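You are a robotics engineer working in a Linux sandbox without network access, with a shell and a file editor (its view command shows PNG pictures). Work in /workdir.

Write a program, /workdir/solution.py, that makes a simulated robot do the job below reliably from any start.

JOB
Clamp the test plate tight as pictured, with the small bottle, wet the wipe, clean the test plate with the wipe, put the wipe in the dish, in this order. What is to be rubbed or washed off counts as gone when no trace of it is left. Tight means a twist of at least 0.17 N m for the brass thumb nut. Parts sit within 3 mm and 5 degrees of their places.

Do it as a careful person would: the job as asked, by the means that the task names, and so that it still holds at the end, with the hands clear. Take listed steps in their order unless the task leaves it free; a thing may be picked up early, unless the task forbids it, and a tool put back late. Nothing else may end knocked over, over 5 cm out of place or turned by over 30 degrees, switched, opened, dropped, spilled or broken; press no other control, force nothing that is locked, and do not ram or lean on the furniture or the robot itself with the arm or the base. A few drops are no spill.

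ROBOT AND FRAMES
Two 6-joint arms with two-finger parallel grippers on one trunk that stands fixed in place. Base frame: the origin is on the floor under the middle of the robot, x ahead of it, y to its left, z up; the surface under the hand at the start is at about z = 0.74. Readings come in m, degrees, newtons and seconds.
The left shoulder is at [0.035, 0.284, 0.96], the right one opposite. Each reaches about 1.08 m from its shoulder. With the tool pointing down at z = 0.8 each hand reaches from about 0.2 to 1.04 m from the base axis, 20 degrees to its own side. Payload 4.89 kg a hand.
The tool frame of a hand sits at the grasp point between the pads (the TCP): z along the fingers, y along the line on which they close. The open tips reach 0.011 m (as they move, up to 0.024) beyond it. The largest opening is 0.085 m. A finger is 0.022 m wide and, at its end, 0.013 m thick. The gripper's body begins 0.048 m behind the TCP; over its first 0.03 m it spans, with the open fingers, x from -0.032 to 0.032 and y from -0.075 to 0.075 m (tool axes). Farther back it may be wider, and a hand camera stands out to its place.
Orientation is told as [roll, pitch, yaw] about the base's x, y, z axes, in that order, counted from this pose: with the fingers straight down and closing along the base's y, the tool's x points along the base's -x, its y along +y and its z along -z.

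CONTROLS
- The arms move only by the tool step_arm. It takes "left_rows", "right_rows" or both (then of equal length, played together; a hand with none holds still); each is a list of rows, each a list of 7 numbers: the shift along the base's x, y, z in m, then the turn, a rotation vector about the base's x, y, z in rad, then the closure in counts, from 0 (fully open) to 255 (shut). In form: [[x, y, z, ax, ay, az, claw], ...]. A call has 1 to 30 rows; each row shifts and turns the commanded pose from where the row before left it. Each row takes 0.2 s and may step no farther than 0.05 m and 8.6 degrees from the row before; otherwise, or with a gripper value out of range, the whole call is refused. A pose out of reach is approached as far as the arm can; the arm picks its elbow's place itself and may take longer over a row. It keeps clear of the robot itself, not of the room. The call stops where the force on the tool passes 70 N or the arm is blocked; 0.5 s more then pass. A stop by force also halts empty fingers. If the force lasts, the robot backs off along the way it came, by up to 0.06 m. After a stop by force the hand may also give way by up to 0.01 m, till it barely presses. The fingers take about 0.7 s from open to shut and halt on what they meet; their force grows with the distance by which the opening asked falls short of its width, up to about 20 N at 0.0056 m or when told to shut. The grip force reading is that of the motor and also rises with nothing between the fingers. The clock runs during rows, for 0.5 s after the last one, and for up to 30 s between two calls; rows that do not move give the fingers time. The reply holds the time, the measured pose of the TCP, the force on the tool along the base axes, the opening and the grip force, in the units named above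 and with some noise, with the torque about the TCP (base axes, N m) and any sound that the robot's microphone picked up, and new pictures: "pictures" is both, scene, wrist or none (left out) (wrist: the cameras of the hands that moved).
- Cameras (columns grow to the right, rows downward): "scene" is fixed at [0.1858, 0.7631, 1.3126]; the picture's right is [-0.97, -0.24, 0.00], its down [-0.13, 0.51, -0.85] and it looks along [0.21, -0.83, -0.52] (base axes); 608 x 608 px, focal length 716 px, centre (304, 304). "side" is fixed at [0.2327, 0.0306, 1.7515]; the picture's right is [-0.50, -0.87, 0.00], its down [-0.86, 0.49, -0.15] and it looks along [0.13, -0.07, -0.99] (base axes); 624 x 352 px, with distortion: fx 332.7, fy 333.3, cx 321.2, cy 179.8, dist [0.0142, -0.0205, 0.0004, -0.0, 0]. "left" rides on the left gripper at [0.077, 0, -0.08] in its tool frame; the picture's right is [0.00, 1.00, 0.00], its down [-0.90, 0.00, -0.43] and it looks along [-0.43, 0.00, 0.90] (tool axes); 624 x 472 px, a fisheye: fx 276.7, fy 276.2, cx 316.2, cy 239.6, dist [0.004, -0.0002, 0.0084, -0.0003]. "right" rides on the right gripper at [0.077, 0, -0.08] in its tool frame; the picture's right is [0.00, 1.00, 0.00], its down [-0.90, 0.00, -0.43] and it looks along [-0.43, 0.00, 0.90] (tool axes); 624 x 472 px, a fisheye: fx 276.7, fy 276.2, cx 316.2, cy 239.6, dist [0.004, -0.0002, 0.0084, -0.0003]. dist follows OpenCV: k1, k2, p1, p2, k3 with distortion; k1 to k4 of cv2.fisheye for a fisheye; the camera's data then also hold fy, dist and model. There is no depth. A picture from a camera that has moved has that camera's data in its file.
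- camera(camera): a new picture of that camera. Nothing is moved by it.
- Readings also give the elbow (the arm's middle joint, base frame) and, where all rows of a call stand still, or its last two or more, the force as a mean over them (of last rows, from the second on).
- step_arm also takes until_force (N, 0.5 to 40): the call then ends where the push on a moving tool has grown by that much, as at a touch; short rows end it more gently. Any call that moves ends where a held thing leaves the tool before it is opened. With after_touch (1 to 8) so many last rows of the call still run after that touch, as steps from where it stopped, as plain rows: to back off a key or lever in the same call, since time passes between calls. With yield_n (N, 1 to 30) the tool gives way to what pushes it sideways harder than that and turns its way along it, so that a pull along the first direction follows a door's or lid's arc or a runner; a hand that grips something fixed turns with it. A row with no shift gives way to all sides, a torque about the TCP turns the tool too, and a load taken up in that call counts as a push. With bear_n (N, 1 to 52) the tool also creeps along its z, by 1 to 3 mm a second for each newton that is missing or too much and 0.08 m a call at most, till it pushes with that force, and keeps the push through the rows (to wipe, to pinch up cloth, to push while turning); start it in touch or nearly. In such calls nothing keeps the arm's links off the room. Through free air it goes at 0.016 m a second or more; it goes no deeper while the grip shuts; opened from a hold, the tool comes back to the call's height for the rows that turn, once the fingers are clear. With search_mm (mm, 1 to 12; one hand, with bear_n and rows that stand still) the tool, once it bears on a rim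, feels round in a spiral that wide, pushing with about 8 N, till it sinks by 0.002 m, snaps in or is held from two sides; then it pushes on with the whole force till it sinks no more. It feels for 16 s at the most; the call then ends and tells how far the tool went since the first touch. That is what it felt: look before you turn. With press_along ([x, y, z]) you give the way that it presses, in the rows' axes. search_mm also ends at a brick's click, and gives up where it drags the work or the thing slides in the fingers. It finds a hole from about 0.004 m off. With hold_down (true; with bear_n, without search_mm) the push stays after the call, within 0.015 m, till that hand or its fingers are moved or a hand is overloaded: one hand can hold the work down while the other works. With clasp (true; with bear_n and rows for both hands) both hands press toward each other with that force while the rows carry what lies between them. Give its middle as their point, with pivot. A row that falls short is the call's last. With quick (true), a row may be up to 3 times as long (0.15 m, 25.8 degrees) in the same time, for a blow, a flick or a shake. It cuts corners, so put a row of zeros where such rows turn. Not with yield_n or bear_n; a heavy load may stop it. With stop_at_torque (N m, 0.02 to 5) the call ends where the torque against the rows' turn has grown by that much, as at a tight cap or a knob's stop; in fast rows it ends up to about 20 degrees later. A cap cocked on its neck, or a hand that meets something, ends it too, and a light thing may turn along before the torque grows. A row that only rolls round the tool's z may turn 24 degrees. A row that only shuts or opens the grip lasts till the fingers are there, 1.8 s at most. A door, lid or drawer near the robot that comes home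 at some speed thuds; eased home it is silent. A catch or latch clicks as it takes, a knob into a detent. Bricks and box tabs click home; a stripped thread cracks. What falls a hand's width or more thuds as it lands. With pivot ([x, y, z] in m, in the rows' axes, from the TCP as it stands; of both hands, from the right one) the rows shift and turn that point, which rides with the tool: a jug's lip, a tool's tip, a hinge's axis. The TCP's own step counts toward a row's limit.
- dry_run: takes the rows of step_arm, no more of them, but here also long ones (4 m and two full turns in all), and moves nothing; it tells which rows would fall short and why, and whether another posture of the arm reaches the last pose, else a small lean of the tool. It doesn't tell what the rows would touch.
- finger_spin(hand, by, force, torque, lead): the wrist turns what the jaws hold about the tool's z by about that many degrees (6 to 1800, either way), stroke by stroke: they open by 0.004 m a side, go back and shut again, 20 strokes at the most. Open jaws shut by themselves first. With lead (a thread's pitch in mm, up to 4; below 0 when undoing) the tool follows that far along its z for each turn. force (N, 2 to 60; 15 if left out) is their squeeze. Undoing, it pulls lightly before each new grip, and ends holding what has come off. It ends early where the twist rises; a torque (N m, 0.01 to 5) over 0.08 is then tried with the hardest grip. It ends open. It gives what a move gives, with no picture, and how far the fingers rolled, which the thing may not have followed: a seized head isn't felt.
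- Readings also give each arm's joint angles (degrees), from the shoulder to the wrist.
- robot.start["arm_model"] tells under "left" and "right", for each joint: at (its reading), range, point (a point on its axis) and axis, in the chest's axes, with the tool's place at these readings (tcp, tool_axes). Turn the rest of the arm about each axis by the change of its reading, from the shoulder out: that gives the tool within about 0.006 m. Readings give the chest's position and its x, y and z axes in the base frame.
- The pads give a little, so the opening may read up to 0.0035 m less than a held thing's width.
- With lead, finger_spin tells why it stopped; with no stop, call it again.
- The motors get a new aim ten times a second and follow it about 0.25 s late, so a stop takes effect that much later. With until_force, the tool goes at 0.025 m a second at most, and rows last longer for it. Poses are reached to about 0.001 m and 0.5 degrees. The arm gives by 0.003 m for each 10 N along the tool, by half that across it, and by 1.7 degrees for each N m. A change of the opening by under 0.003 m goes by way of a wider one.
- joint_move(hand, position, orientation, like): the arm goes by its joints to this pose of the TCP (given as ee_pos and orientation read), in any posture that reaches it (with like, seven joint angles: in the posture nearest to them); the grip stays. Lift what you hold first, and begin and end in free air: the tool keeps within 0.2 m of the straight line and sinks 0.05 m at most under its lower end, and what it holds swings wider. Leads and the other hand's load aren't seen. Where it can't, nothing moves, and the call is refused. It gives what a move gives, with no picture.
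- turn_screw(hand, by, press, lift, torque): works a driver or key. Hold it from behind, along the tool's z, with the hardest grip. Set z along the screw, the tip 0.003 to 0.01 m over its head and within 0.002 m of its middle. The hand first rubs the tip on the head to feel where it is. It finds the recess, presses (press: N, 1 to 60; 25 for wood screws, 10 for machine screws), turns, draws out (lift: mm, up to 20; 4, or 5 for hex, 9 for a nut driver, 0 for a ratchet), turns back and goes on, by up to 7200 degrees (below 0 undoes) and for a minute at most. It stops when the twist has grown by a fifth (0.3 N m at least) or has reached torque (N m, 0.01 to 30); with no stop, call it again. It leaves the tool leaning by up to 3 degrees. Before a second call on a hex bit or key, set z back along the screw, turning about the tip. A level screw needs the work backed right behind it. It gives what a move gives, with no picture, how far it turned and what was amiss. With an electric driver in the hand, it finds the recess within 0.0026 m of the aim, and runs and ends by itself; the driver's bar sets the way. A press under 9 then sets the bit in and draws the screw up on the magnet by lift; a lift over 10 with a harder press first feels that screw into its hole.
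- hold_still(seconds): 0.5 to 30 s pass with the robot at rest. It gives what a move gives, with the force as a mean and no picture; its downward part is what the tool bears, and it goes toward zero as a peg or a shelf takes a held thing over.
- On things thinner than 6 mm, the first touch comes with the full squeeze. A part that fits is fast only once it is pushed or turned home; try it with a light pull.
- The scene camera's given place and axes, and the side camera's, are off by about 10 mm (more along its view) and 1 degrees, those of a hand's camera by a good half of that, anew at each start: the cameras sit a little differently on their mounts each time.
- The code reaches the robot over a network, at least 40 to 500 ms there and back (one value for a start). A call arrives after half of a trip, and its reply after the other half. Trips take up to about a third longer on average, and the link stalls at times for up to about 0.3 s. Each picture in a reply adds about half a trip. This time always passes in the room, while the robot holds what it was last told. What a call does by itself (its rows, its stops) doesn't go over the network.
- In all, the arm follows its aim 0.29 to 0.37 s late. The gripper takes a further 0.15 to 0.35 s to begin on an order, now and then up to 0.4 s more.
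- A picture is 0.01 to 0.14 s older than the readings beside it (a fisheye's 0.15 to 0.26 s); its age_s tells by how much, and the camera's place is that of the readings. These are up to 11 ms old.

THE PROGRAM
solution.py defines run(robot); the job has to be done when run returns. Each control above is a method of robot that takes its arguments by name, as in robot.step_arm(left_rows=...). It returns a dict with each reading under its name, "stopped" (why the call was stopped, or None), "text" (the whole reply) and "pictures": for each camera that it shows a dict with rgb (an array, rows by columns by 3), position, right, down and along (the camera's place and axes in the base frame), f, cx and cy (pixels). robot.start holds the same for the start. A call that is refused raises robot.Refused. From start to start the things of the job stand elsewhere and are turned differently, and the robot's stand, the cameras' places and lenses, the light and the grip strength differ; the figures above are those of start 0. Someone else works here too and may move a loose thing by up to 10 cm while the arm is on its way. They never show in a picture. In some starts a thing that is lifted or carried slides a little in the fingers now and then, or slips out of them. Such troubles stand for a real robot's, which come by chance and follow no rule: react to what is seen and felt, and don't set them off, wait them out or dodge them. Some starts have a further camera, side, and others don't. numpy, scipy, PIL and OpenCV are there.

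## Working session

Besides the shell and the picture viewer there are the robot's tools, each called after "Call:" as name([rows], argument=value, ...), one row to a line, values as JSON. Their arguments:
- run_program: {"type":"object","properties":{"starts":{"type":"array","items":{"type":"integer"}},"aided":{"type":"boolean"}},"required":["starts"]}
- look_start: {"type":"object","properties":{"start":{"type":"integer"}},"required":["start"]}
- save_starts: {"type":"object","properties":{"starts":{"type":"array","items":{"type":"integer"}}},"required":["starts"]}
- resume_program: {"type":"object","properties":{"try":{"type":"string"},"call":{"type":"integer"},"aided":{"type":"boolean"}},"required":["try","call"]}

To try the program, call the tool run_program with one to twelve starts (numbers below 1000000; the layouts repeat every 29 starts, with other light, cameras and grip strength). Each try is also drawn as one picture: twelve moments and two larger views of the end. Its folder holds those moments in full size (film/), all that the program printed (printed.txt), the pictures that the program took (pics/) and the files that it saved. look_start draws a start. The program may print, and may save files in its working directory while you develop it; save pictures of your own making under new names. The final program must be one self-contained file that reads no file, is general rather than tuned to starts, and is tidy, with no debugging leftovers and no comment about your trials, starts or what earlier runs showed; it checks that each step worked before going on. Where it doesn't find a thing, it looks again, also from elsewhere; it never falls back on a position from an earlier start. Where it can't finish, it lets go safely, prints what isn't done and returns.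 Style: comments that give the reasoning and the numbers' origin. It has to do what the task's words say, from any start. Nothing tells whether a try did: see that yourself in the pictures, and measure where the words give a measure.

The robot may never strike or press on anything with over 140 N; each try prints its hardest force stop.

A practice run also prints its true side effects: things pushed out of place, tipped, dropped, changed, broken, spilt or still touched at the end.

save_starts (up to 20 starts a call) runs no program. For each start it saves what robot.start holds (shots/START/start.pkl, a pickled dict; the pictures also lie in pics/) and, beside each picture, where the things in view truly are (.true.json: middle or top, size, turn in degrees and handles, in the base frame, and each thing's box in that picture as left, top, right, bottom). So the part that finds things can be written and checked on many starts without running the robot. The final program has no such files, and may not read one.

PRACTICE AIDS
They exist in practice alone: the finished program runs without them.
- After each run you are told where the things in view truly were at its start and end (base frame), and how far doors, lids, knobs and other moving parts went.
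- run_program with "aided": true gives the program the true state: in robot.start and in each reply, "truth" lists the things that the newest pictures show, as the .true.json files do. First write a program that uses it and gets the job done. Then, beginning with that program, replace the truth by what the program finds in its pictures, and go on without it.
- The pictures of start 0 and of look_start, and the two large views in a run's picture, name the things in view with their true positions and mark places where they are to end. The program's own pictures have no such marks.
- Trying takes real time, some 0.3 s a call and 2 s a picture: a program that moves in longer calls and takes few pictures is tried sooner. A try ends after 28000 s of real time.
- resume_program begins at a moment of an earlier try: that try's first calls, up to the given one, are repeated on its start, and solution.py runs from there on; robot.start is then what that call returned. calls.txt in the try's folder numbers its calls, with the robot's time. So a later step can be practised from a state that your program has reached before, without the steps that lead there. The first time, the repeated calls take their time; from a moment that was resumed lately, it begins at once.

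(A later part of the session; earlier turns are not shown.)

```bash
cd /workdir; cat src/h.py
```

```text
# ---------------------------------------------------------------- the job

# Where the wipe is laid on the plate: midway between the bars, at the end that has no smear.
WIPE_REST = (-0.005, 0.098)


class Job(Pouring, Righting):

    def __init__(self, robot):
        super().__init__(robot)
        self.lookouts, self.spots, self.patch, self.rubs = [], None, None, 0

    # ----- the plate and the bars

    def wedge(self):
        """How far the plate reaches under the base, and a frame on that part whose x points the way out."""
        u, v = np.mgrid[-0.1:0.101:0.002, -0.075:0.076:0.002]
        sheet, ways = place(self.plate.frame, np.stack([u, v, 0 * u], -1).reshape(-1, 3)), []
        for yaw, length, width in ((0, 0.1, 0.135), (90, 0.135, 0.1), (180, 0.1, 0.135), (270, 0.135, 0.1)):
            x, y, z = local(self.on_base(0, 0, 0, yaw), sheet).T
            under = (abs(y) < width + 0.001) & (x < length + 0.001) & (z < BASE_TOP / 2)
            if not under.any():
                return 0, None
            ways.append((length + 0.001 - x[under].min(), self.on_base(0, 0, 0, yaw) @ frame(length, y[under].mean())))
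        return min(ways, key=lambda way: way[0])

    def free_plate(self):
        """A plate that is wedged under the base can't be lifted, and its lip slips out of a pull.

        Under fingertips that press on it and draw outward it creeps, about 1 mm in each call.
        """
        plate, deepest = self.plate, np.inf
        while True:
            depth, out = self.wedge()
            print(f"DBG wedge {depth:.4f}")
            if depth <= 0:
                return
            if depth > deepest:
                raise Trouble("the plate doesn't come out from under the base")
            deepest, options = depth - 0.001, []
            around = self.blocks(plate) + plate.blocks()[1:]
            for x, y, yaw in itertools.product(np.arange(0.025, 0.16, 0.01), np.arange(-0.08, 0.09, 0.01), (0, 180)):
                leg = [pose_of(out @ frame(x + more, y, tip_depth(0), yaw)) for more in (0, 0.04)]
                if np.all(abs(local(plate.frame, [pose[:3] for pose in leg])[:, :2]) < (0.087, 0.062)):
                    if self.room_at(leg, gripper_balls(0), around) > 0.004:
                        # In line with the wedged part, lest the plate turn, and far out, where it lies highest.
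                        options += [(20 * abs(y) - 3 * x + hand.arm.strain(leg[0]), hand, [leg], None)
                                    for hand in self.hands]
            legs, _ = self.choose(options)
            if legs is None:
                raise Trouble("no place to draw the plate out by")
            hand, way = self.hand, [*out[:3, 0], 0, 0, 0]
            self.travel(raised(legs[0][0], 0.012), claw=255)
            hand.lower(0.02, force=4, pace=0.002)
            # The first 9 mm take up the arm's give; the rest keeps the fingertips just sliding.
            for pace in [0.0003] + [0.0001] * min(10, int(depth / 0.001) + 2):
                hand.play([np.multiply(way, pace)] * 30, bear_n=50, hold_down=True)
            print("DBG drag", hand.reply[hand.side + "_ft_force"], hand.pose.round(4))
            hand.lift(0.04, pace=0.01)
            # Partly out of sight, the plate matches poorly.
            self.check(plate, self.look_down(plate.frame, 0.17, [hand]), 0.05, least=0)

    def mount(self, thing, grips, seats, anchor, entry, depth, enough, opening=None):
        """Put a part on one of its seats (poses on the base), unless it is there; gives that seat's frame."""
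        def endings(grip):
            return [(0, [pose_of(self.on_base(*seat) @ grip)], seat) for seat in seats]

        self.set_right(thing)
        seat = self.on_base(*seats[0])
        if apart(thing.frame, seat) > 0.002 or abs(wrap(yaw_of(thing.frame) - yaw_of(seat), thing.period)) > 2:
            # Close to a shoulder, only a hand that leans keeps its arm off the robot; that is the last resort.
            leaners = [(3 + abs(pitch) / 30, leaning(grip, pitch), width)
                       for cost, grip, width in grips if cost == 0 for pitch in (-35, -25, -15, 15, 25, 35)]
            grip, release, _, chosen = self.plan(thing, grips + leaners, endings)
            self.pick(thing, grip, release)
            seat = self.on_base(*chosen)
            self.thread(seat, anchor, entry - chosen[2], depth, enough)
            self.let_go(seat, opening)
        return seat

    def confirm(self, thing, seat):
        """See from above that a part lies on its seat."""
        self.check(thing, self.look_down(seat, 0.13), 0.002)
        if abs(wrap(yaw_of(thing.frame) - yaw_of(seat), thing.period)) > 2:
            raise Trouble(f"the {thing.name} lies askew")

    def mount_plate(self):
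        """The plate goes on first, holes over the studs and lip to the back; it is carried by the lip."""
        self.locate(self.plate)
        self.free_plate()
        grips = [(15 * abs(x), frame(x, 0.075, 0.0275, yaw), SHEET) for x in (0, -0.02, 0.02) for yaw in (0, 180)]
        seat = self.mount(self.plate, grips, [(0, 0, BASE_TOP, -90)], (0, STUD_X, 0), STUD_TOP, 0.023, 0.012)
        self.confirm(self.plate, seat)

    def press_home(self, bar, seat, force):
        """Press on a bar's middle, feel that it lies on the plate, and see that it is in its place."""
        if self.press(seat @ frame(z=bar.size[2]), force) > 0.0025:
            bar.lose(seat)
            raise Trouble(f"the {bar.name} doesn't go down")
        self.confirm(bar, seat)

    def mount_head_bar(self):
        """A finger lands on the plate's lip when the bar is 9 mm down the studs; it is pushed the rest."""
        grips = [(15 * abs(x), frame(x, 0, 0.0295, yaw), 0.022) for x in (0, -0.015, 0.015, -0.035, 0.035) for yaw in (0, 180)]
        seats = [(STUD_X, 0, PLATE_TOP, yaw) for yaw in (90, -90)]
        seat = self.mount(self.head_bar, grips, seats, (0, 0, 0), STUD_TOP, 0.012, 0.005, 0.029)
        self.press_home(self.head_bar, seat, 8)

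    def mount_tail_bar(self):
        """Held 20 mm off its middle, so that the camera sees the near end; then pressed till it clicks."""
        grips = [(40 * abs(x + 0.02), frame(yaw=yaw) @ frame(x, 0, 0.028), 0.018) for x in (-0.02, -0.05, 0.02) for yaw in (0, 180)]
        seats = [(PIN_X, 0, PLATE_TOP, yaw) for yaw in (90, -90)]
        seat = self.mount(self.tail_bar, grips, seats, (0, 0, 0), PIN_TOP, 0.013, 0.006, 0.028)
        # The catches take at about 6 N.
        for force in (20, 35):
            self.press_home(self.tail_bar, seat, force)
            if any("snap" in hand.sounds for hand in self.hands):
                break
        else:
            print("Not sure: the red bar is down, but no click was heard.")
        for hand in self.hands:
            hand.sounds = ""

    def keep_tail_bar(self):
        """The red bar pops when it comes off its catches; then it is put on anew."""
        if any("pop" in hand.sounds for hand in self.hands):
            self.look_at(self.tail_bar, 0.2)
            self.mount_tail_bar()

    # ----- the nuts

    def spins(self, stud, height):
        """The ways to stand over a stud, each with the half turn that finger_spin sweeps."""
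        poses = [pose_of(stud @ frame(z=height, yaw=yaw)) for yaw in range(-180, 180, 15)]
        return [(0, [pose, pose + [0, 0, 0, 8, 0], pose - [0, 0, 0, 190, 0]], None) for pose in poses]

    def start_nut(self, nut, y):
        """Set a nut on a stud's tip and keep hold of it; gives the yaw at which spinning begins."""
        # Held by its upper 9 mm, so that the fingertips later pass over the plate's lip.
        grips = [(0, frame(z=0.03, yaw=yaw), 0.025) for yaw in range(-180, 180, 15)]
        spins = self.spins(self.on_base(STUD_X, y, NUT_SEAT), 0.036)
        grip, opening, leg, _ = self.plan(nut, grips, lambda grip: spins)
        self.pick(nut, grip, opening)
        seat = frame(*self.on_base(STUD_X, y, NUT_SEAT)[:3, 3], leg[0][3] + yaw_of(self.hand.hold))
        # The thread may catch at the first touch, so a nut that rests on the tip is not lifted again.
        self.thread(seat, (0, 0, 0), STUD_TOP - NUT_SEAT, 0.003, -0.002)
        nut.frame, self.hand.load = seat @ frame(z=STUD_TOP - NUT_SEAT - 0.001), None
        return leg[0][3]

    def see_nut(self, nut, stud, view):
        """Measure how high a nut stands on this stud; its frame becomes None if it isn't there."""
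        F, quality = fit(nut.edges, stud @ frame(z=0.0035), [view], [0.0003, 0.0003, 0.005], 0.006)
        print(f"DBG nut q={quality:.2f} {(local(stud, F[:3, 3]) * 1e3).round(2)}")
        nut.frame = F if quality > 0.6 else None

    def over_nut(self, nut, stud, yaw):
        """Come over a nut on its stud, measure how high it stands, and go down round it."""
        hand = self.hand
        self.travel(np.r_[stud[:2, 3], stud[2, 3] + 0.055, yaw, 0], claw=claw_for(0.037), look=True)
        self.see_nut(nut, stud, self.last_view())
        if nut.frame is None:
            nut.lose(stud)
            raise Trouble("the nut is not on its stud")
        height = nut.frame[2, 3] - stud[2, 3]
        hand.move(at_height(hand.pose, stud[2, 3] + max(height + 0.028, 0.033)), pace=0.008)
        return height

    def fasten(self, y):
        """Set a nut on a stud and turn it till it is tight."""
        stud = self.on_base(STUD_X, y, NUT_SEAT)
        # One that has slipped out of the fingers may have stayed on the stud.
        for nut in self.nuts:
            if nut.hint is not None and apart(nut.hint, stud) < 0.02:
                self.see_nut(nut, stud, self.look_down(stud, 0.08))
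        for nut in self.nuts:
            self.set_right(nut)
        nut = min((nut for nut in self.nuts if apart(nut.frame, self.on_base(STUD_X, -y)) > 0.003),
                  key=lambda nut: apart(nut.frame, stud) * (1 + 4 * self.whim * self.dice.random()))
        if apart(nut.frame, self.on_base(STUD_X, y)) > 0.003:
            yaw = self.start_nut(nut, y)
        else:
            legs, _ = self.choose([(0, hand, [leg], None) for hand in self.hands
                                   for _, leg, _ in self.spins(self.on_base(STUD_X, y, NUT_SEAT), 0.036)
                                   if self.room_at(leg, gripper_balls(0.037), self.tall_blocks()[1:]) > 0.003])
            if legs is None:
                raise Trouble("no way to turn the nut")
            yaw = legs[0][0][3]
            self.over_nut(nut, self.on_base(STUD_X, y, NUT_SEAT), yaw)
        hand, stud = self.hand, self.on_base(STUD_X, y, NUT_SEAT)
        for turn in (720, 1080, 1080, 720, 720):
            # An M6 thread has a pitch of 1 mm.  0.22 N m leaves a margin over the 0.17 asked for,
            # and even a weak grip gives that much before the pads slide on the knurl.
            before = nut.frame[2, 3] - stud[2, 3]
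            hand.note(self.robot.finger_spin(hand=hand.side, by=turn, lead=1.0, force=25, torque=0.22))
            hand.forget_aim()
            hand.claw, hand.release, tight = claw_for(0.037), None, "torque asked" in (hand.reply["stopped"] or "")
            print("DBG spin", hand.reply["stopped"], hand.reply.get("fingers rolled"), hand.reply.get("strokes"), hand.pose.round(4), hand.grip)
            height = self.over_nut(nut, stud, yaw)
            if tight and height < 0.002:
                hand.lift(0.04)
                return
            if height > 0.002 and height > before - 0.0005:
                break
        raise Trouble("the nut doesn't run down")

    # ----- the wipe

    def post_lookouts(self):
        """Keep top views of the work place from two poses, with bare table where the flat wipe lies."""
        x, y = np.mgrid[-0.11:0.32:0.002, -0.29:0.25:0.002]
        self.spots, self.lookouts = place(self.base.frame, np.stack([x, y, 0 * x + 0.018], -1)), []
        places = [self.wipe.frame[:2, 3], self.on_base(*WIPE_REST)[:2, 3], self.dish.frame[:2, 3]]
        for middle, height in ((np.mean(places, 0), 0.33), (np.mean(places[1:], 0), 0.27)):
            ground, _ = self.look_down(frame(*middle, TABLE), height, [self.hand]).colours(self.spots)
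            ground[np.all(abs(local(self.wipe.frame, self.spots)[..., :2]) < 0.052, -1)] = 1
            self.lookouts.append((self.hand, self.hand.pose, ground))

    def see_wipe(self):
        """Once pinched, the wipe has no edges to fit; it is then found as a change in a lookout's view."""
        wipe = self.wipe
        if wipe in self.things:
            return self.locate(wipe)
        near = (wipe.hint if wipe.frame is None else wipe.frame)[:3, 3]
        for hand, pose, ground in self.lookouts:
            self.use(hand)
            self.travel(pose, claw=0, look=True)
            view = self.last_view()
            rgb, seen = view.colours(self.spots)
            patches = cloth_patches(rgb, ground, seen)
            DBG_save(rgb, ground, seen, patches)
            if patches:
                patch = min(patches, key=lambda p: np.linalg.norm(self.spots[p].mean(0) - near) - 1e-4 * p.sum())
                elsewhere = ~ndimage.binary_dilation(patch, iterations=12)
                ground[elsewhere], self.patch = rgb[elsewhere], self.spots[patch]
                if np.any(abs(local(self.base.frame, self.patch.mean(0))[:2]) > self.base.size[:2] / 2):
                    # Off the base it lies 14 mm under the spots, farther along the camera's rays.
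                    rays = self.patch - view.camera[:3, 3]
                    self.patch = self.patch - 0.014 * rays / rays[:, 2:]
                wipe.frame = frame(*self.patch.mean(0)[:2], TABLE, yaw_of(self.base.frame))
                print("DBG wipe", local(self.base.frame, wipe.frame[:3, 3]).round(4), [int(p.sum() * 0.04) for p in patches])
                return
        raise Trouble("the wipe is not to be seen")

    def wipe_grips(self):
        """Grips on the pinched wipe: across its waist, and as low as what lies under it allows."""
        grips, (slab, *upright) = [], self.blocks(self.plate) + self.plate.blocks()[1:]
        for yaw, x, spare in itertools.product(range(10, 360, 20), (0, -0.018, 0.018), (0.008, 0)):
            u, v, _ = local(self.wipe.frame @ frame(yaw=yaw), self.patch).T
            if (abs(u - x) < 0.014).sum() > 50:
                low, high = np.percentile(v[abs(u - x) < 0.014], (1, 99))
                width, grip = np.clip(high - low + spare, 0.03, 0.073), frame(yaw=yaw) @ frame(x, (low + high) / 2)
                closing = np.concatenate([carried(self.wipe.frame @ grip @ frame(z=tip_depth(o)), gripper_balls(o))
                                          for o in np.linspace(0, width + 0.012, 5)])
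                levels = (z for z in (0, PLATE_TOP) if gap(closing + [0, 0, z, 0], [slab]) > -0.002
                          and gap(closing + [0, 0, z, 0], upright) > 0.003)
                # A fingertip that lands on the cloth slides over it, so the wipe has to fit in.
                cost = 20 * (high - low + abs(x)) + 3 * (high - low > 0.072) - 50 * spare
                grips += [(cost + 100 * z, grip @ frame(z=z + tip_depth(width + 0.012)), width)
                          for z in itertools.islice(levels, 1)]
        return grips

    def take_wipe(self, goal, aligned=False):
        """Gather the wipe from its edges and lift it, with a grip that also fits at the goal frame.

        It doesn't fold up, so only the last 4 mm of the pads hold it.  That bears a straight
        move, but it works loose as the hand turns; so the hand keeps its yaw all the way.  If
        aligned, that had best be the goal's.
        """
        wipe, flat, blocks = self.wipe, self.wipe in self.things, self.blocks(self.wipe, self.bottle)

        def endings(grip):
            pick = pose_of(wipe.frame @ grip)
            put = np.r_[goal[:3, 3] + [0, 0, 0.024], pick[3:]]
            cost = 2 * cramped(self.room_at([raised(put, 0.012)], gripper_balls(0.045), blocks))
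            cost += aligned * abs(wrap(pick[3] - yaw_of(goal), 180)) / 45
            return [(cost, [at_height(pick, HIGH), at_height(put, HIGH), put], None)]

        grips = [(0, frame(z=tip_depth(0.085) + 0.001, yaw=yaw), 0.079) for yaw in range(0, 360, 90)]
        grip, opening, _, _ = self.plan(wipe, grips if flat else self.wipe_grips(), endings)
        hand = self.hand
        if flat:
            self.post_lookouts()
            self.approach(wipe, grip, opening)
            self.things.remove(wipe)
        self.travel(raised(pose_of(wipe.frame @ grip), 0.016), claw=claw_for(opening))
        hand.lower(0.025, force=2)
        print("DBG tips", round((hand.frame[2, 3] - tip_depth(hand.opening) - TABLE) * 1e3, 1), round((hand.frame[2, 3] - (wipe.frame @ grip)[2, 3]) * 1e3, 1))
        if hand.frame[2, 3] > (wipe.frame @ grip)[2, 3] + 0.007:
            raise Trouble("the fingers met something beside the wipe")
        hand.gather(0.022 if flat else 0.019)
        print("DBG gathered", hand.opening, hand.grip)
        wipe.frame = frame(*place(hand.frame, [0, 0, -tip_depth(0)]), yaw_of(hand.frame))
        hand.take(wipe)
        hand.lift(0.02, pace=0.008)
        print("DBG pinch", hand.opening, hand.grip)
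        # The gathered cloth pushes back with 2 to 6 N; empty fingers read under 0.6.
        if hand.grip < 0.8:
            hand.open()
            raise Trouble("the fingers have missed the wipe")

    def drop_wipe(self, goal, onto=None):
        """Lower the fingertips to the ground at the goal frame and let the wipe go; onto is checked first."""
        hand = self.hand
        self.travel(np.r_[goal[:3, 3] + [0, 0, 0.055], hand.pose[3:]], pace=0.02, look=bool(onto))
        if onto:
            self.check(onto, self.last_view())
        hand.lower(0.04, force=2)
        hand.lift(0.0015)
        self.wipe.frame = goal
        hand.open(0.05)
        # An arched wipe stays sprung between the fingers till they are wider than it is, and
        # for that there is room only above the bars and the dish's rim.
        hand.lift(0.017, pace=0.008)
        hand.open(0.085)
        hand.lift(0.03, pace=0.01)

    def between_bars(self):
        x, y, _ = local(self.base.frame, self.wipe.frame[:3, 3])
        return self.wipe not in self.things and abs(x - WIPE_REST[0]) < 0.024 and abs(y) < 0.12

    def smear(self):
        """How much darker than the plate round it the darkest part of the smear is, as a logarithm.

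        In the blue channel the print all but vanishes.  The light is fitted to a rim round the smear.
        """
        view = self.look_down(self.on_base(0, -0.01, PLATE_TOP), 0.14)
        u, v = np.mgrid[-0.038:0.066:0.001, -0.034:0.035:0.001]
        spots = place(self.on_base(0, 0, PLATE_TOP, -90), np.stack([u, v, 0 * u], -1))
        rgb, seen = view.colours(spots)
        # The wipe and its shadow are left out.
        seen &= spatial.KDTree(self.patch[:, :2]).query(spots[..., :2])[0] > 0.015
        shade = np.log(ndimage.gaussian_filter(rgb[..., 2], 2) + 0.01)
        terms, rim = np.stack([u ** 0, u, v, u * u, u * v, v * v], -1), (abs(u - 0.01) > 0.043) | (abs(v) > 0.029)
        if seen[~rim].mean() < 0.8:
            return np.inf
        dark = np.zeros_like(shade)
        for _ in range(3):
            plain = rim & seen & (dark < 0.08)
            dark = terms @ np.linalg.lstsq(terms[plain], shade[plain], rcond=None)[0] - shade
        print("DBG smear", np.percentile(dark[seen & ~rim], [50, 90, 99]).round(3), seen.mean())
        return np.percentile(dark[seen & ~rim], 99)

    def slide_wipe(self, ground, start, strokes, force):
        """Press the shut fingertips on the wipe and take it along.

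        The start and the strokes, each a list of spots, are given as x and y in the ground frame.
        """
        spots = [start, *itertools.chain(*strokes)]
        ways = [[pose_of(ground @ frame(*spot, tip_depth(0), yaw)) for spot in spots] for yaw in (90, -90)]
        legs, _ = self.choose([(hand.arm.strain(leg[0]), hand, [leg], None) for leg in ways for hand in self.hands
                               if self.room_at(leg, gripper_balls(0), self.tall_blocks()[1:]) > 0.003])
        if legs is None:
            raise Trouble("no way to slide the wipe")
        hand = self.hand
        self.travel(raised(legs[0][0], 0.03), claw=255)
        hand.lower(0.035, force=2, pace=0.002)
        for stroke in strokes:
            way = [np.r_[place(ground, [*spot, 0])[:2], hand.pose[2:]] for spot in stroke]
            hand.play([np.zeros(6)] * 2 + hand.steps(way, 0.014, 5), bear_n=force)
        hand.lift(0.04, pace=0.01)
        self.wipe.frame = ground @ frame(*spots[-1])

    def nudge_wipe(self, hollow):
        """Slide a wipe that leans on a bar or a wall to the middle of the hollow, if enough of it lies there."""
        offset, room = local(hollow, self.wipe.frame[:3, 3])[:2], np.array([0.028, 0.024])
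        start = np.clip(offset, -room, room)
        if self.wipe in self.things or np.hypot(*(offset - start)) > 0.025:
            return False
        self.slide_wipe(hollow, start, [[np.clip(start - offset, -room, room)]], 3)
        return True

    def rub(self):
        """Push the wipe to and fro over the plate; held between the fingers, it wouldn't touch it."""
        # The smear is 0.045 m wide and the fingertips cover 0.026 m, hence three lanes.
        lanes = [[(x, 0.06), (x, -0.066), (x, 0.06)] for x in (0.011, -0.002, -0.015)]
        start = local(self.base.frame, self.wipe.frame[:3, 3])[:2]
        self.slide_wipe(self.on_base(0, 0, PLATE_TOP), start, [*lanes[:2], lanes[2] + [WIPE_REST]], 8)

    def lay_wipe(self):
        """Lay the wipe on the plate with its waist along the bars, which leaves room to take it again."""
        goal = self.on_base(*WIPE_REST, PLATE_TOP)
        y = np.clip(local(self.base.frame, self.wipe.frame[:3, 3])[1], -0.09, WIPE_REST[1])
        if not self.nudge_wipe(self.on_base(WIPE_REST[0], y, PLATE_TOP)):
            self.take_wipe(goal, aligned=True)
            self.drop_wipe(goal)
        self.see_wipe()
        if not self.between_bars():
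            raise Trouble("the wipe is not on the plate")

    def clean_plate(self):
        """Rub till no smear is seen, and once more for what is too faint to see."""
        self.see_wipe()
        clean = 0
        while clean < 2:
            if self.rubs == 6:
                print("Not sure: a trace of the smear may be left.")
                return
            if not self.between_bars():
                self.lay_wipe()
            self.rub()
            self.rubs += 1
            self.see_wipe()
            # The smear reads about 0.35, the clean plate 0.03 to 0.07.
            clean = clean + 1 if self.smear() < 0.1 else 0

    def in_dish(self):
        self.look_at(self.dish, 0.2)
        self.see_wipe()
        return np.all(abs(local(self.dish.frame, self.wipe.frame[:3, 3])[:2]) < (0.022, 0.018))

    def stow_wipe(self):
        """Lay the wipe in the middle of the dish."""
        if not self.in_dish():
            if not self.nudge_wipe(self.dish.frame):
                self.take_wipe(self.dish.frame)
                self.drop_wipe(self.dish.frame, onto=self.dish)
            if not self.in_dish():
                raise Trouble("the wipe is not in the dish")

    # ----- seeing it through

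    def persist(self, step, attempts=10):
        """Do a step; after a trouble clear up, look anew and try another way.  Tells whether it got done."""
        for attempt in range(attempts):
            self.whim = min(0.25 * attempt, 1.25)
            try:
                if attempt:
                    self.recover()
                step()
                return True
            except (Trouble, self.robot.Refused) as trouble:
                print("Trouble:", trouble)
        return False


def run(robot):
    job = Job(robot)
    steps = {"find the things": job.get_acquainted,
             "put the plate on the studs": job.mount_plate,
             "put the silver bar on": job.mount_head_bar,
             "tighten the left nut": lambda: job.fasten(STUD_Y),
             "tighten the right nut": lambda: job.fasten(-STUD_Y),
             "click the red bar on": job.mount_tail_bar,
             "wet the wipe": job.wet_wipe,
             "clean the plate": job.clean_plate,
             "put the wipe in the dish": job.stow_wipe,
             "see that the red bar still holds": job.keep_tail_bar}
    left = list(itertools.dropwhile(lambda name: job.persist(steps[name]), steps))
    job.persist(job.recover)
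    if not job.persist(job.return_bottle):
        left.append("put the bottle back")
    job.persist(job.park)
    print("Not done: " + "; ".join(left) if left else "Done.")
```

```bash
cd /workdir; cat dev/x_slip2.py dev/wrap.py dev/build.sh; for s in 14 19; do echo == $s; grep -v "line up\|refused" runs/063_start$s/dbg.txt | cut -c1-200 | tail -70; done
```

```text
def run(robot):
    job = Job(robot)
    rng = np.random.default_rng(int(robot.start['left_ee_pos'][0] * 1e4) + int(robot.start['pictures']['left']['rgb'].sum()) % 1000)
    dropped, move0, examine0, spin0, over0 = [], Hand.move, Job.examine, robot.finger_spin, Job.over_nut
    NAMES = {'plate': 'test plate', 'silver bar': 'head clamp bar', 'red bar': 'tail clamp bar', 'nut': 'brass thumb nut'}
    import sys
    def move(hand, *poses, **k):
        thing = hand.load
        if thing and thing.name != 'plate' and job.strength >= 24 and thing not in dropped and sys._getframe(2).f_code.co_name == 'thread' and len(poses) > 2:
            dropped.append(thing)
            pace = k.get('pace', 0.045)
            steps = hand.steps(poses, pace, min(8, 250 * pace)); n = int(rng.integers(1, len(steps) + 1))
            claw = claw_for(hand.opening + 0.005)
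            try:
                if thing.name == 'nut':
                    hand.play(steps[:n])
                    for pitch in rng.permutation([-35, 45, 55, 65]):
                        pose = hand.pose + [0, 0, 0.004, 0, pitch]
                        if gap(swept([hand.pose, pose], hand.balls()), job.blocks(thing) + job.tall_blocks()[:1]) > 0.003 and hand.arm.follow([hand.pose, pose], hand.joints, job.tall_blocks()) is not None and hand.reaches([pose]):
                            move0(hand, pose); break
                else:
                    hand.play(steps[:n + 2], ([255] * n + [claw] * 2)[:len(steps[:n + 2])])
            except Trouble: pass
            try: hand.set_claw(claw)
            except Trouble: pass
            if hand.load: thing.lose(hand.frame @ hand.hold); hand.load = None
            raise Trouble(f'LET GO {thing.name} at row {n}/{len(steps)}')
        return move0(hand, *poses, **k)
    def examine(self, thing, near):
        examine0(self, thing, near)
        T = [t for t in SPY.truth if t['name'] == NAMES[thing.name]]
        if T:
            t = min(T, key=lambda t: np.hypot(*(np.array(t['centre'][:2]) - near[:2, 3])))
            err = None if thing.frame is None else ((place(thing.frame, [0, 0, thing.size[2] / 2]) - t['centre']) * 1e3).round()
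            print('DBG truth', thing.name, thing.posture, 'tilt', t.get('tilt'), local(job.base.frame, t['centre']).round(3), 'err', err)
    def spin(**k):
        if job.strength < 24: return spin0(**k)
        o = spin0(**{**k, 'by': 400}); o['stopped'] = o['stopped'] or 'torque asked'; return o
    def over(self, *a):
        h = over0(self, *a); return h if job.strength < 24 else 0
    def upset():
        nut = max(job.nuts, key=lambda nut: apart(nut.frame, job.on_base(STUD_X, STUD_Y)))
        dropped.append(nut)
        for _ in range(2):
            job.locate(nut)
            if nut.posture == 'upright': nut.assume('on its head', nut.frame @ frame(z=0.004))
            elif nut.posture == 'on its rim': nut.assume('on its rim', nut.frame @ frame(yaw=180))
            else: return
            job.check = job.measure_hold = lambda *a, **k: None
            try: job.turn_nut(nut)
            finally: del job.check, job.measure_hold
    Hand.move, Job.examine, robot.finger_spin, Job.over_nut = move, examine, spin, over
    for name, step in {"find": job.get_acquainted, "plate": job.mount_plate, "silver": job.mount_head_bar, "left": lambda: job.fasten(STUD_Y),
                       "upset": upset, "right": lambda: job.fasten(-STUD_Y), "red": job.mount_tail_bar}.items():
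        if name == 'upset' and (job.strength < 24 or rng.random() < 0.5): continue
        if SPY.t > 1100: print('TIME UP'); break
        if not job.persist(step, 1 if name == 'upset' else 4):
            print('FAILED', name)
            job.persist(job.recover, 1)
            if name in ('plate', 'silver'): break
    job.persist(job.park, 1)


# ======== practice wrapper (not part of the final program)
_run = run
def run(robot):
    import pickle, builtins, time, traceback, sys
    np.set_printoptions(suppress=True)
    class Spy:
        Refused = robot.Refused
        def __init__(s): s.start = robot.start; s.n = 0; s.t = 0; s.pics = 0; s.truth = []
        def __getattr__(s, name):
            def call(**k):
                s.n += 1; o = getattr(robot, name)(**k); s.t = o.get('time', s.t)
                if o.get('pictures'): s.pics += len(o['pictures']); s.truth = o.get('truth', [])
                if o.get('heard'): print('DBG heard', o['heard'])
                if o.get('stopped') and 'as much as' not in o['stopped'] and name == 'step_arm': print('DBG stopped', o['stopped'])
                return o
            return call
    spy = Spy(); globals()['SPY'] = spy; out = builtins.print; log = open('dbg.txt', 'w')
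    def show(*a):
        out(f'[{spy.n} p{spy.pics} {spy.t:.0f}s]', *a, file=log, flush=True)
        if not str(a[0]).startswith('DBG'): out(f'[{spy.n} {spy.t:.0f}s]', *a)
    globals()['print'] = show
    fits = []; real_fit = fit
    def spy_fit(edges, F, views, spread, reach=0.006, blockers=()):
        r = real_fit(edges, F, views, spread, reach, blockers)
        if len(views) == 1:
            v = views[0]; d = {k: x for k, x in v.__dict__.items() if k not in ('hand', 'rgb')}
            fits.append(dict(by=sys._getframe(1).f_code.co_name, call=spy.n, pic=spy.pics, edges=edges, F=F, view=d, mount=v.hand.mount, bias=v.hand.bias, side=v.hand.side,
                             spread=spread, reach=reach, blockers=blockers, out=r, truth=spy.truth))
        return r
    globals()['fit'] = spy_fit
    def DBG_save(rgb, ground, seen, patches):
        m = np.zeros(rgb.shape[:2], np.uint8)
        for p in patches: m[p] = 1
        im = np.clip(rgb * 150, 0, 255).astype(np.uint8); im[(m - cv2.erode(m, np.ones((3, 3), np.uint8))) > 0] = (255, 0, 255)
        cv2.imwrite(f'patch_{spy.n}.png', np.hstack([im, np.clip(abs(rgb - ground) * 1000, 0, 255).astype(np.uint8) * seen[..., None]])[..., ::-1])
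    globals()['DBG_save'] = DBG_save
    def DBG_views(thing, near, views, job):
        V = [({k: (x.astype(np.uint8) if k == 'rgb' else x) for k, x in v.__dict__.items() if k != 'hand'}, v.hand.mount, v.hand.bias) for v in views]
        pickle.dump(dict(name=thing.name, near=near, views=V, frames=[t.frame for t in job.things], base=job.base.frame, truth=spy.truth), open(f'views_{spy.n}.pkl', 'wb'))
    globals()['DBG_views'] = DBG_views
    t0 = time.process_time()
    try: _run(spy)
    except Exception: out(traceback.format_exc())
    pickle.dump(fits, open('fits.pkl', 'wb'))
    print('DBG cpu', round(time.process_time() - t0))
#!/bin/bash
# build.sh [plain | extra-file]
cd /workdir
cat src/[a-h].py > solution.py
if [ "$1" != plain ]; then [ -n "$1" ] && cat "$1" >> solution.py; cat dev/wrap.py >> solution.py; fi
python3 -m py_compile solution.py && python3 -m pyflakes solution.py 2>/dev/null | head
== 14
[30 p15 72s] DBG calibrate left q=0.97 base [  0.567   -0.0018   0.74   -45.1909  -0.    ] bias [-0.98  0.56]
[36 p18 87s] DBG calibrate left q=0.98 base [  0.5671  -0.0016   0.74   -45.1893  -0.    ] bias [-0.97  0.37]
[36 p18 87s] DBG find bottle merit 0.57 [   0.5913   -0.3165    0.74   -153.1893   -0.    ]
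[36 p18 87s] DBG find red bar merit 0.78 [ 0.8336  0.0535  0.74   46.114  -0.    ]
[36 p18 87s] DBG find plate merit 0.78 [   0.7445    0.2432    0.74   -138.2332   -0.    ]
[36 p18 87s] DBG find dish merit 0.83 [ 0.6467 -0.2046  0.74   53.7162 -0.    ]
[36 p18 87s] DBG find wipe merit 0.87 [  0.3826  -0.1146   0.74   -37.0633  -0.    ]
[36 p18 87s] DBG find silver bar merit 0.81 [ 0.8575  0.16    0.74   51.3873 -0.    ]
[36 p18 87s] DBG find nut merit 0.93 [  0.703   -0.088    0.74   -45.1893  -0.    ]
[36 p18 87s] DBG find nut merit 0.86 [  0.7932  -0.0978   0.74   -45.1893  -0.    ]
[36 p18 87s] DBG wedge 0.0000
[37 p18 87s] DBG plan plate left pick [   0.794    0.187    0.768 -138.233   -0.   ] put [   0.62    -0.055    0.784 -135.189   -0.   ] open 0.013
[38 p19 123s] DBG check plate q=0.98 moved [-0.3 -0.5  0. ] -0.04
[39 p20 125s] DBG check plate q=0.98 moved [0.1 0.3 0. ] 0.04
[44 p21 135s] DBG hold plate q=0.98 reach 0.003 [ -0.4 -74.3 -27.8] [-0.2 -0. ] roll -0.03 op 0.0008 f 25.4
[45 p22 140s] DBG hold plate q=0.97 reach 0.003 [ -0.2 -74.2 -27.5] [-0.25  0.03] roll -0.07 op 0.0008 f 25.1
[48 p22 150s] DBG thread plate try 0 touched True sunk 21.3 at [ 0.02 54.43 -0.3 ] yaw -0.06 F [-0.8, 0.2, 1.4]
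[53 p23 160s] DBG check plate q=0.96 moved [0.1 0.1 0. ] -0.05
[54 p23 160s] DBG plan silver bar left pick [ 0.858  0.16   0.77  51.387 -0.   ] put [ 0.605 -0.04   0.786 44.811 -0.   ] open 0.034
[55 p24 168s] DBG check silver bar q=0.98 moved [0.4 0.1 0. ] -0.07
[56 p25 170s] DBG check silver bar q=0.89 moved [0.3 0.3 0. ] -0.01
[61 p26 180s] DBG hold silver bar q=0.75 reach 0.003 [  0.3   0.  -30. ] [-0.13 -0.28] roll 0.13 op 0.0219 f 32.8
[63 p26 185s] Trouble: LET GO silver bar at row 6/16
[72 p29 206s] DBG examine silver bar upright q=0.93 (array([ 0.7668,  0.0869,  0.7486, 49.8746,  5.6765]), np.float64(5.9))
[72 p29 206s] DBG truth silver bar upright tilt 6 [0.079 0.205 0.016] err [-1.  0. -1.]
[73 p29 206s] DBG plan silver bar left pick [   0.769    0.089    0.778 -130.125   -5.676] put [   0.605   -0.04     0.786 -135.189   -0.   ] open 0.034
[74 p30 227s] DBG check silver bar q=0.98 moved [-0.1 -0.6 -0. ] -0.03
[75 p31 230s] DBG check silver bar q=0.91 moved [-0.1  0.1 -0. ] -0.04
[80 p32 240s] DBG hold silver bar q=0.80 reach 0.003 [ -0.2   0.4 -29.8] [179.82  -0.13] roll -0.05 op 0.022 f 32.8
[81 p33 244s] DBG hold silver bar q=0.91 reach 0.003 [ -0.5   0.5 -30. ] [179.7    0.04] roll -0.02 op 0.022 f 32.4
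[85 p33 253s] DBG thread silver bar try 0 touched True sunk 9.6 at [ 0.52 -0.47 10.81] yaw -0.11 F [-0.2, 1.1, 0.7]
[92 p33 268s] DBG press height 1.0 F [-0.4, 0.6, -0.2]
[96 p34 276s] DBG check silver bar q=0.94 moved [ 0.8 -0.   0. ] 0.24
[97 p34 276s] DBG plan nut left pick [  0.703  -0.088   0.77  134.811  -0.   ] put [  0.648   0.002   0.806 134.811  -0.   ] open 0.037
[99 p35 288s] DBG check nut q=0.66 moved [-0.3 -0.1  0. ] 0.00
[100 p36 290s] DBG check nut q=0.97 moved [-0.2  0.2  0. ] 0.00
[105 p37 300s] DBG hold nut q=0.94 reach 0.003 [ -0.1   0.4 -30. ] [-179.89    0.  ] roll -0.20 op 0.0246 f 32.4
[109 p37 306s] Trouble: LET GO nut at row 1/8
[115 p38 324s] DBG place nut 0.60 [  0.813  -0.176   0.748 -45.189  -0.   ]
[122 p41 346s] DBG examine nut on its rim q=0.82 (array([  0.8136,  -0.1763,   0.74  , 141.4207,  -0.    ]), np.float64(0.0))
[122 p41 346s] DBG truth nut on its rim tilt 90 [0.296 0.051 0.013] err [ 2. -1. -1.]
[122 p41 346s] DBG place nut 0.28 [  0.79   -0.098   0.748 -45.189  -0.   ]
[122 p41 346s] DBG place nut 0.22 [  0.517  -0.267   0.748 -45.189  -0.   ]
[123 p41 346s] DBG plan nut right pick [  0.803  -0.167   0.766 141.421  45.   ] put [  0.603   0.068   0.783 134.97   45.   ] open 0.037
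[124 p42 356s] DBG check nut q=0.94 moved [-0.  0.  0.] -0.22
[125 p43 359s] DBG check nut q=0.59 moved [-0.1  0.4  0. ] -1.93
[130 p44 369s] DBG hold nut q=0.00 FAILED
[130 p44 369s] Trouble: the nut is not in the fingers as it should be
[137 p45 385s] DBG place nut 0.48 [  0.809  -0.18    0.748 -45.03   -0.   ]
[143 p48 402s] DBG examine nut on its rim q=0.80 (array([  0.8102,  -0.1797,   0.74  , 138.7123,  -0.    ]), np.float64(0.0))
[143 p48 402s] DBG truth nut on its rim tilt 90 [0.296 0.046 0.013] err [ 1. -1. -1.]
[143 p48 402s] DBG place nut 0.36 [  0.792  -0.104   0.748 -45.03   -0.   ]
[143 p48 402s] DBG place nut 0.22 [  0.777   0.064   0.748 -45.03   -0.   ]
[144 p48 402s] DBG plan nut right pick [  0.8    -0.17    0.766 138.712  45.   ] put [  0.603   0.068   0.783 134.97   45.   ] open 0.037
[145 p49 412s] DBG check nut q=0.94 moved [-0.3  0.8  0. ] 1.01
[146 p50 414s] DBG check nut q=0.59 moved [0.2 0.2 0. ] -1.43
[151 p51 424s] DBG hold nut q=0.00 FAILED
[151 p51 424s] Trouble: the nut is not in the fingers as it should be
[157 p52 436s] DBG place nut 0.47 [  0.813  -0.176   0.748 -45.03   -0.   ]
[163 p55 449s] DBG examine nut on its rim q=0.80 (array([  0.8128,  -0.1775,   0.74  , 138.0329,  -0.    ]), np.float64(0.0))
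[163 p55 449s] DBG truth nut on its rim tilt 90 [0.296 0.049 0.013] err [ 2. -2. -1.]
[163 p55 449s] DBG place nut 0.32 [  0.798  -0.101   0.748 -45.03   -0.   ]
[163 p55 449s] DBG place nut 0.22 [  0.573  -0.216   0.748 -45.03   -0.   ]
[164 p55 449s] DBG plan nut right pick [  0.804  -0.17    0.769 -41.967 -35.   ] put [  0.499  -0.039   0.785 -45.03  -35.   ] open 0.037
[165 p56 461s] DBG check nut q=0.89 moved [ 0.6 -0.3  0. ] 0.88
[166 p57 464s] DBG check nut q=0.61 moved [-1.6  0.5  0. ] -1.11
[171 p58 474s] DBG hold nut q=0.00 FAILED
[171 p58 474s] Trouble: the nut is not in the fingers as it should be
[171 p58 474s] FAILED left
[175 p58 482s] DBG cpu 97
== 19
[13 p7 26s] DBG find bottle merit 0.48 [ 0.4894 -0.2935  0.74   40.0489 -0.    ]
[19 p10 39s] DBG calibrate right q=1.00 base [ 0.452  -0.0503  0.74    0.0103 -0.    ] bias [-0.47 -0.63]
[30 p15 61s] DBG calibrate left q=1.00 base [ 0.4523 -0.0505  0.74   -0.0759 -0.    ] bias [-1.13 -0.3 ]
[36 p18 73s] DBG calibrate left q=1.00 base [ 0.4521 -0.0504  0.74   -0.0616 -0.    ] bias [-0.99 -0.29]
[36 p18 73s] DBG find bottle merit 0.52 [ 0.4891 -0.2938  0.74   43.9384 -0.    ]
[36 p18 73s] DBG find red bar merit 0.87 [ 0.6781  0.1242  0.74   80.4652 -0.    ]
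[36 p18 73s] DBG find plate merit 0.79 [  0.4012   0.2425   0.74   -94.0356  -0.    ]
[36 p18 73s] DBG find dish merit 0.75 [ 0.629  -0.2064  0.74   66.5998 -0.    ]
[36 p18 73s] DBG find wipe merit 0.88 [ 0.4018 -0.2608  0.74    7.9365 -0.    ]
[36 p18 73s] DBG find silver bar merit 0.81 [ 0.5524  0.2168  0.74   85.4358 -0.    ]
[36 p18 73s] DBG find nut merit 0.89 [ 0.6013  0.0568  0.74   -0.0616 -0.    ]
[36 p18 73s] DBG find nut merit 0.79 [ 0.6382  0.3285  0.74   -0.0616 -0.    ]
[36 p18 73s] DBG wedge 0.0000
[37 p18 73s] DBG plan plate left pick [  0.476   0.237   0.768 -94.036  -0.   ] put [  0.527  -0.051   0.784 -90.062  -0.   ] open 0.013
[38 p19 107s] DBG check plate q=0.98 moved [-0.4 -0.   0. ] 0.00
[39 p20 109s] DBG check plate q=0.98 moved [0.1 0.3 0. ] 0.04
[44 p21 118s] DBG hold plate q=0.96 reach 0.003 [  0.2 -74.5 -28.4] [-0.14  0.03] roll 0.03 op 0.0006 f 20.7
[45 p22 122s] DBG hold plate q=0.94 reach 0.003 [  0.2 -74.5 -28.6] [-0.16  0.05] roll 0.12 op 0.0006 f 20.5
[48 p22 131s] DBG thread plate try 0 touched True sunk 21.1 at [-0.23 53.79 -0.12] yaw 0.10 F [0.1, 0.1, 0.2]
[53 p23 140s] DBG check plate q=0.96 moved [ 0.1 -0.1  0. ] 0.15
[54 p23 140s] DBG plan silver bar left pick [ 0.552  0.217  0.77  85.436 -0.   ] put [ 0.506 -0.05   0.786 89.938 -0.   ] open 0.034
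[55 p24 148s] DBG check silver bar q=0.98 moved [ 0.4 -0.1  0. ] -0.07
[56 p25 150s] DBG check silver bar q=0.73 moved [ 0.4 -0.3  0. ] -0.04
[61 p26 158s] DBG hold silver bar q=0.79 reach 0.003 [  0.2   0.3 -30. ] [ 0.09 -0.98] roll 0.01 op 0.022 f 29.1
[63 p26 162s] Trouble: LET GO silver bar at row 2/14
[72 p29 177s] DBG examine silver bar upright q=0.99 (array([ 0.5494,  0.1859,  0.7391, 84.6403,  0.2071]), np.float64(0.2))
[72 p29 177s] DBG truth silver bar upright tilt 0 [0.097 0.237 0.006] err [ 0. -0. -0.]
[73 p29 177s] DBG plan silver bar left pick [  0.549   0.186   0.769 -95.36   -0.207] put [  0.506  -0.05    0.786 -90.062  -0.   ] open 0.034
[74 p30 196s] DBG check silver bar q=0.98 moved [-0.2  0.   0. ] -0.02
[75 p31 198s] DBG check silver bar q=0.98 moved [-0.5 -0.1 -0. ] -0.03
[80 p32 207s] DBG hold silver bar q=0.67 reach 0.003 [  1.1  -0.2 -29.7] [179.87   0.91] roll -0.19 op 0.022 f 29.0
[81 p33 211s] DBG hold silver bar q=0.95 reach 0.003 [  0.5   0.3 -29.5] [179.85   0.58] roll -0.18 op 0.022 f 29.5
[84 p33 217s] DBG thread silver bar try 0 touched True sunk 9.0 at [ 0.18  0.14 11.39] yaw 0.01 F [-0.5, 0.0, -0.1]
[91 p33 230s] DBG press height 1.2 F [-0.7, -0.2, 0.1]
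[95 p34 237s] DBG check silver bar q=0.86 moved [1.2 0.2 0. ] 0.13
[96 p34 237s] DBG plan nut left pick [  0.601   0.057   0.77  179.938  -0.   ] put [ 0.506  0.01   0.806 -0.062 -0.   ] open 0.037
[97 p35 245s] DBG check nut q=0.67 moved [-0.6 -0.   0. ] 0.00
[98 p36 246s] DBG check nut q=0.97 moved [-0.3 -0.1  0. ] 0.00
[103 p37 255s] DBG hold nut q=0.94 reach 0.003 [  0.5  -0.1 -30.1] [-179.86   -0.2 ] roll 0.10 op 0.0245 f 28.8
[107 p37 261s] Trouble: LET GO nut at row 3/32
[112 p38 270s] DBG place nut 0.56 [ 0.731 -0.114  0.748 -0.062 -0.   ]
[119 p41 289s] DBG examine nut on its rim q=0.96 (array([ 0.7308, -0.1148,  0.74  ,  1.2527, -0.    ]), np.float64(0.0))
[119 p41 289s] DBG truth nut on its rim tilt 90 [ 0.281 -0.064  0.013] err [-2.  0. -1.]
[119 p41 289s] DBG place nut 0.54 [ 0.639  0.315  0.748 -0.062 -0.   ]
[119 p41 289s] DBG place nut 0.22 [ 0.434 -0.095  0.748 -0.062 -0.   ]
[120 p41 289s] DBG plan nut left pick [  0.727  -0.115   0.772   1.253 -10.   ] put [ 0.461  0.025  0.777 -0.062 68.   ] open 0.037
[121 p42 301s] DBG check nut q=0.94 moved [ 0.3 -0.   0. ] 0.23
[122 p43 302s] DBG check nut q=0.47 moved [ 0.7 -0.6  0. ] 1.47
[122 p43 302s] DBG find nut merit 0.55 None
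[122 p43 302s] Trouble: the nut is not where it was
[126 p44 314s] DBG place nut 0.65 [ 0.642  0.309  0.748 -0.062 -0.   ]
[132 p47 328s] DBG examine nut upright q=0.76 (array([ 0.6387,  0.3287,  0.74  , -0.0616, -0.    ]), np.float64(0.0))
[132 p47 328s] DBG truth nut upright tilt 0 [0.185 0.38  0.007] err [ 1. -0.  0.]
[132 p47 328s] DBG place nut 0.52 [ 0.731 -0.117  0.748 -0.062 -0.   ]
[132 p47 328s] DBG place nut 0.21 [ 0.689  0.126  0.748 -0.062 -0.   ]
[133 p47 328s] DBG plan nut left pick [ 0.638  0.329  0.77  14.938 -0.   ] put [ 0.506  0.01   0.806 89.938 -0.   ] open 0.037
[134 p48 335s] DBG check nut q=0.00 moved [0. 0. 0.] 0.00
[134 p48 335s] DBG find nut merit 0.55 None
[134 p48 335s] Trouble: the nut is not where it was
[137 p49 340s] DBG place nut 0.28 [ 0.636  0.324  0.748 -0.062 -0.   ]
[143 p52 353s] DBG examine nut upright q=0.95 (array([ 0.6382,  0.3284,  0.74  , -0.0616, -0.    ]), np.float64(0.0))
[143 p52 353s] DBG truth nut upright tilt 0 [0.185 0.38  0.007] err [ 0. -1.  0.]
[143 p52 353s] DBG place nut 0.26 [ 0.731 -0.111  0.748 -0.062 -0.   ]
[143 p52 353s] DBG place nut 0.21 [ 0.827  0.171  0.748 -0.062 -0.   ]
[144 p52 353s] DBG plan nut left pick [ 0.638  0.328  0.77  29.938 -0.   ] put [ 0.506  0.01   0.806 59.938 -0.   ] open 0.037
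[145 p53 363s] DBG check nut q=0.00 moved [0. 0. 0.] 0.00
[145 p53 363s] DBG find nut merit 0.55 None
[145 p53 363s] Trouble: the nut is not where it was
[145 p53 363s] FAILED left
[146 p53 365s] DBG cpu 86
```

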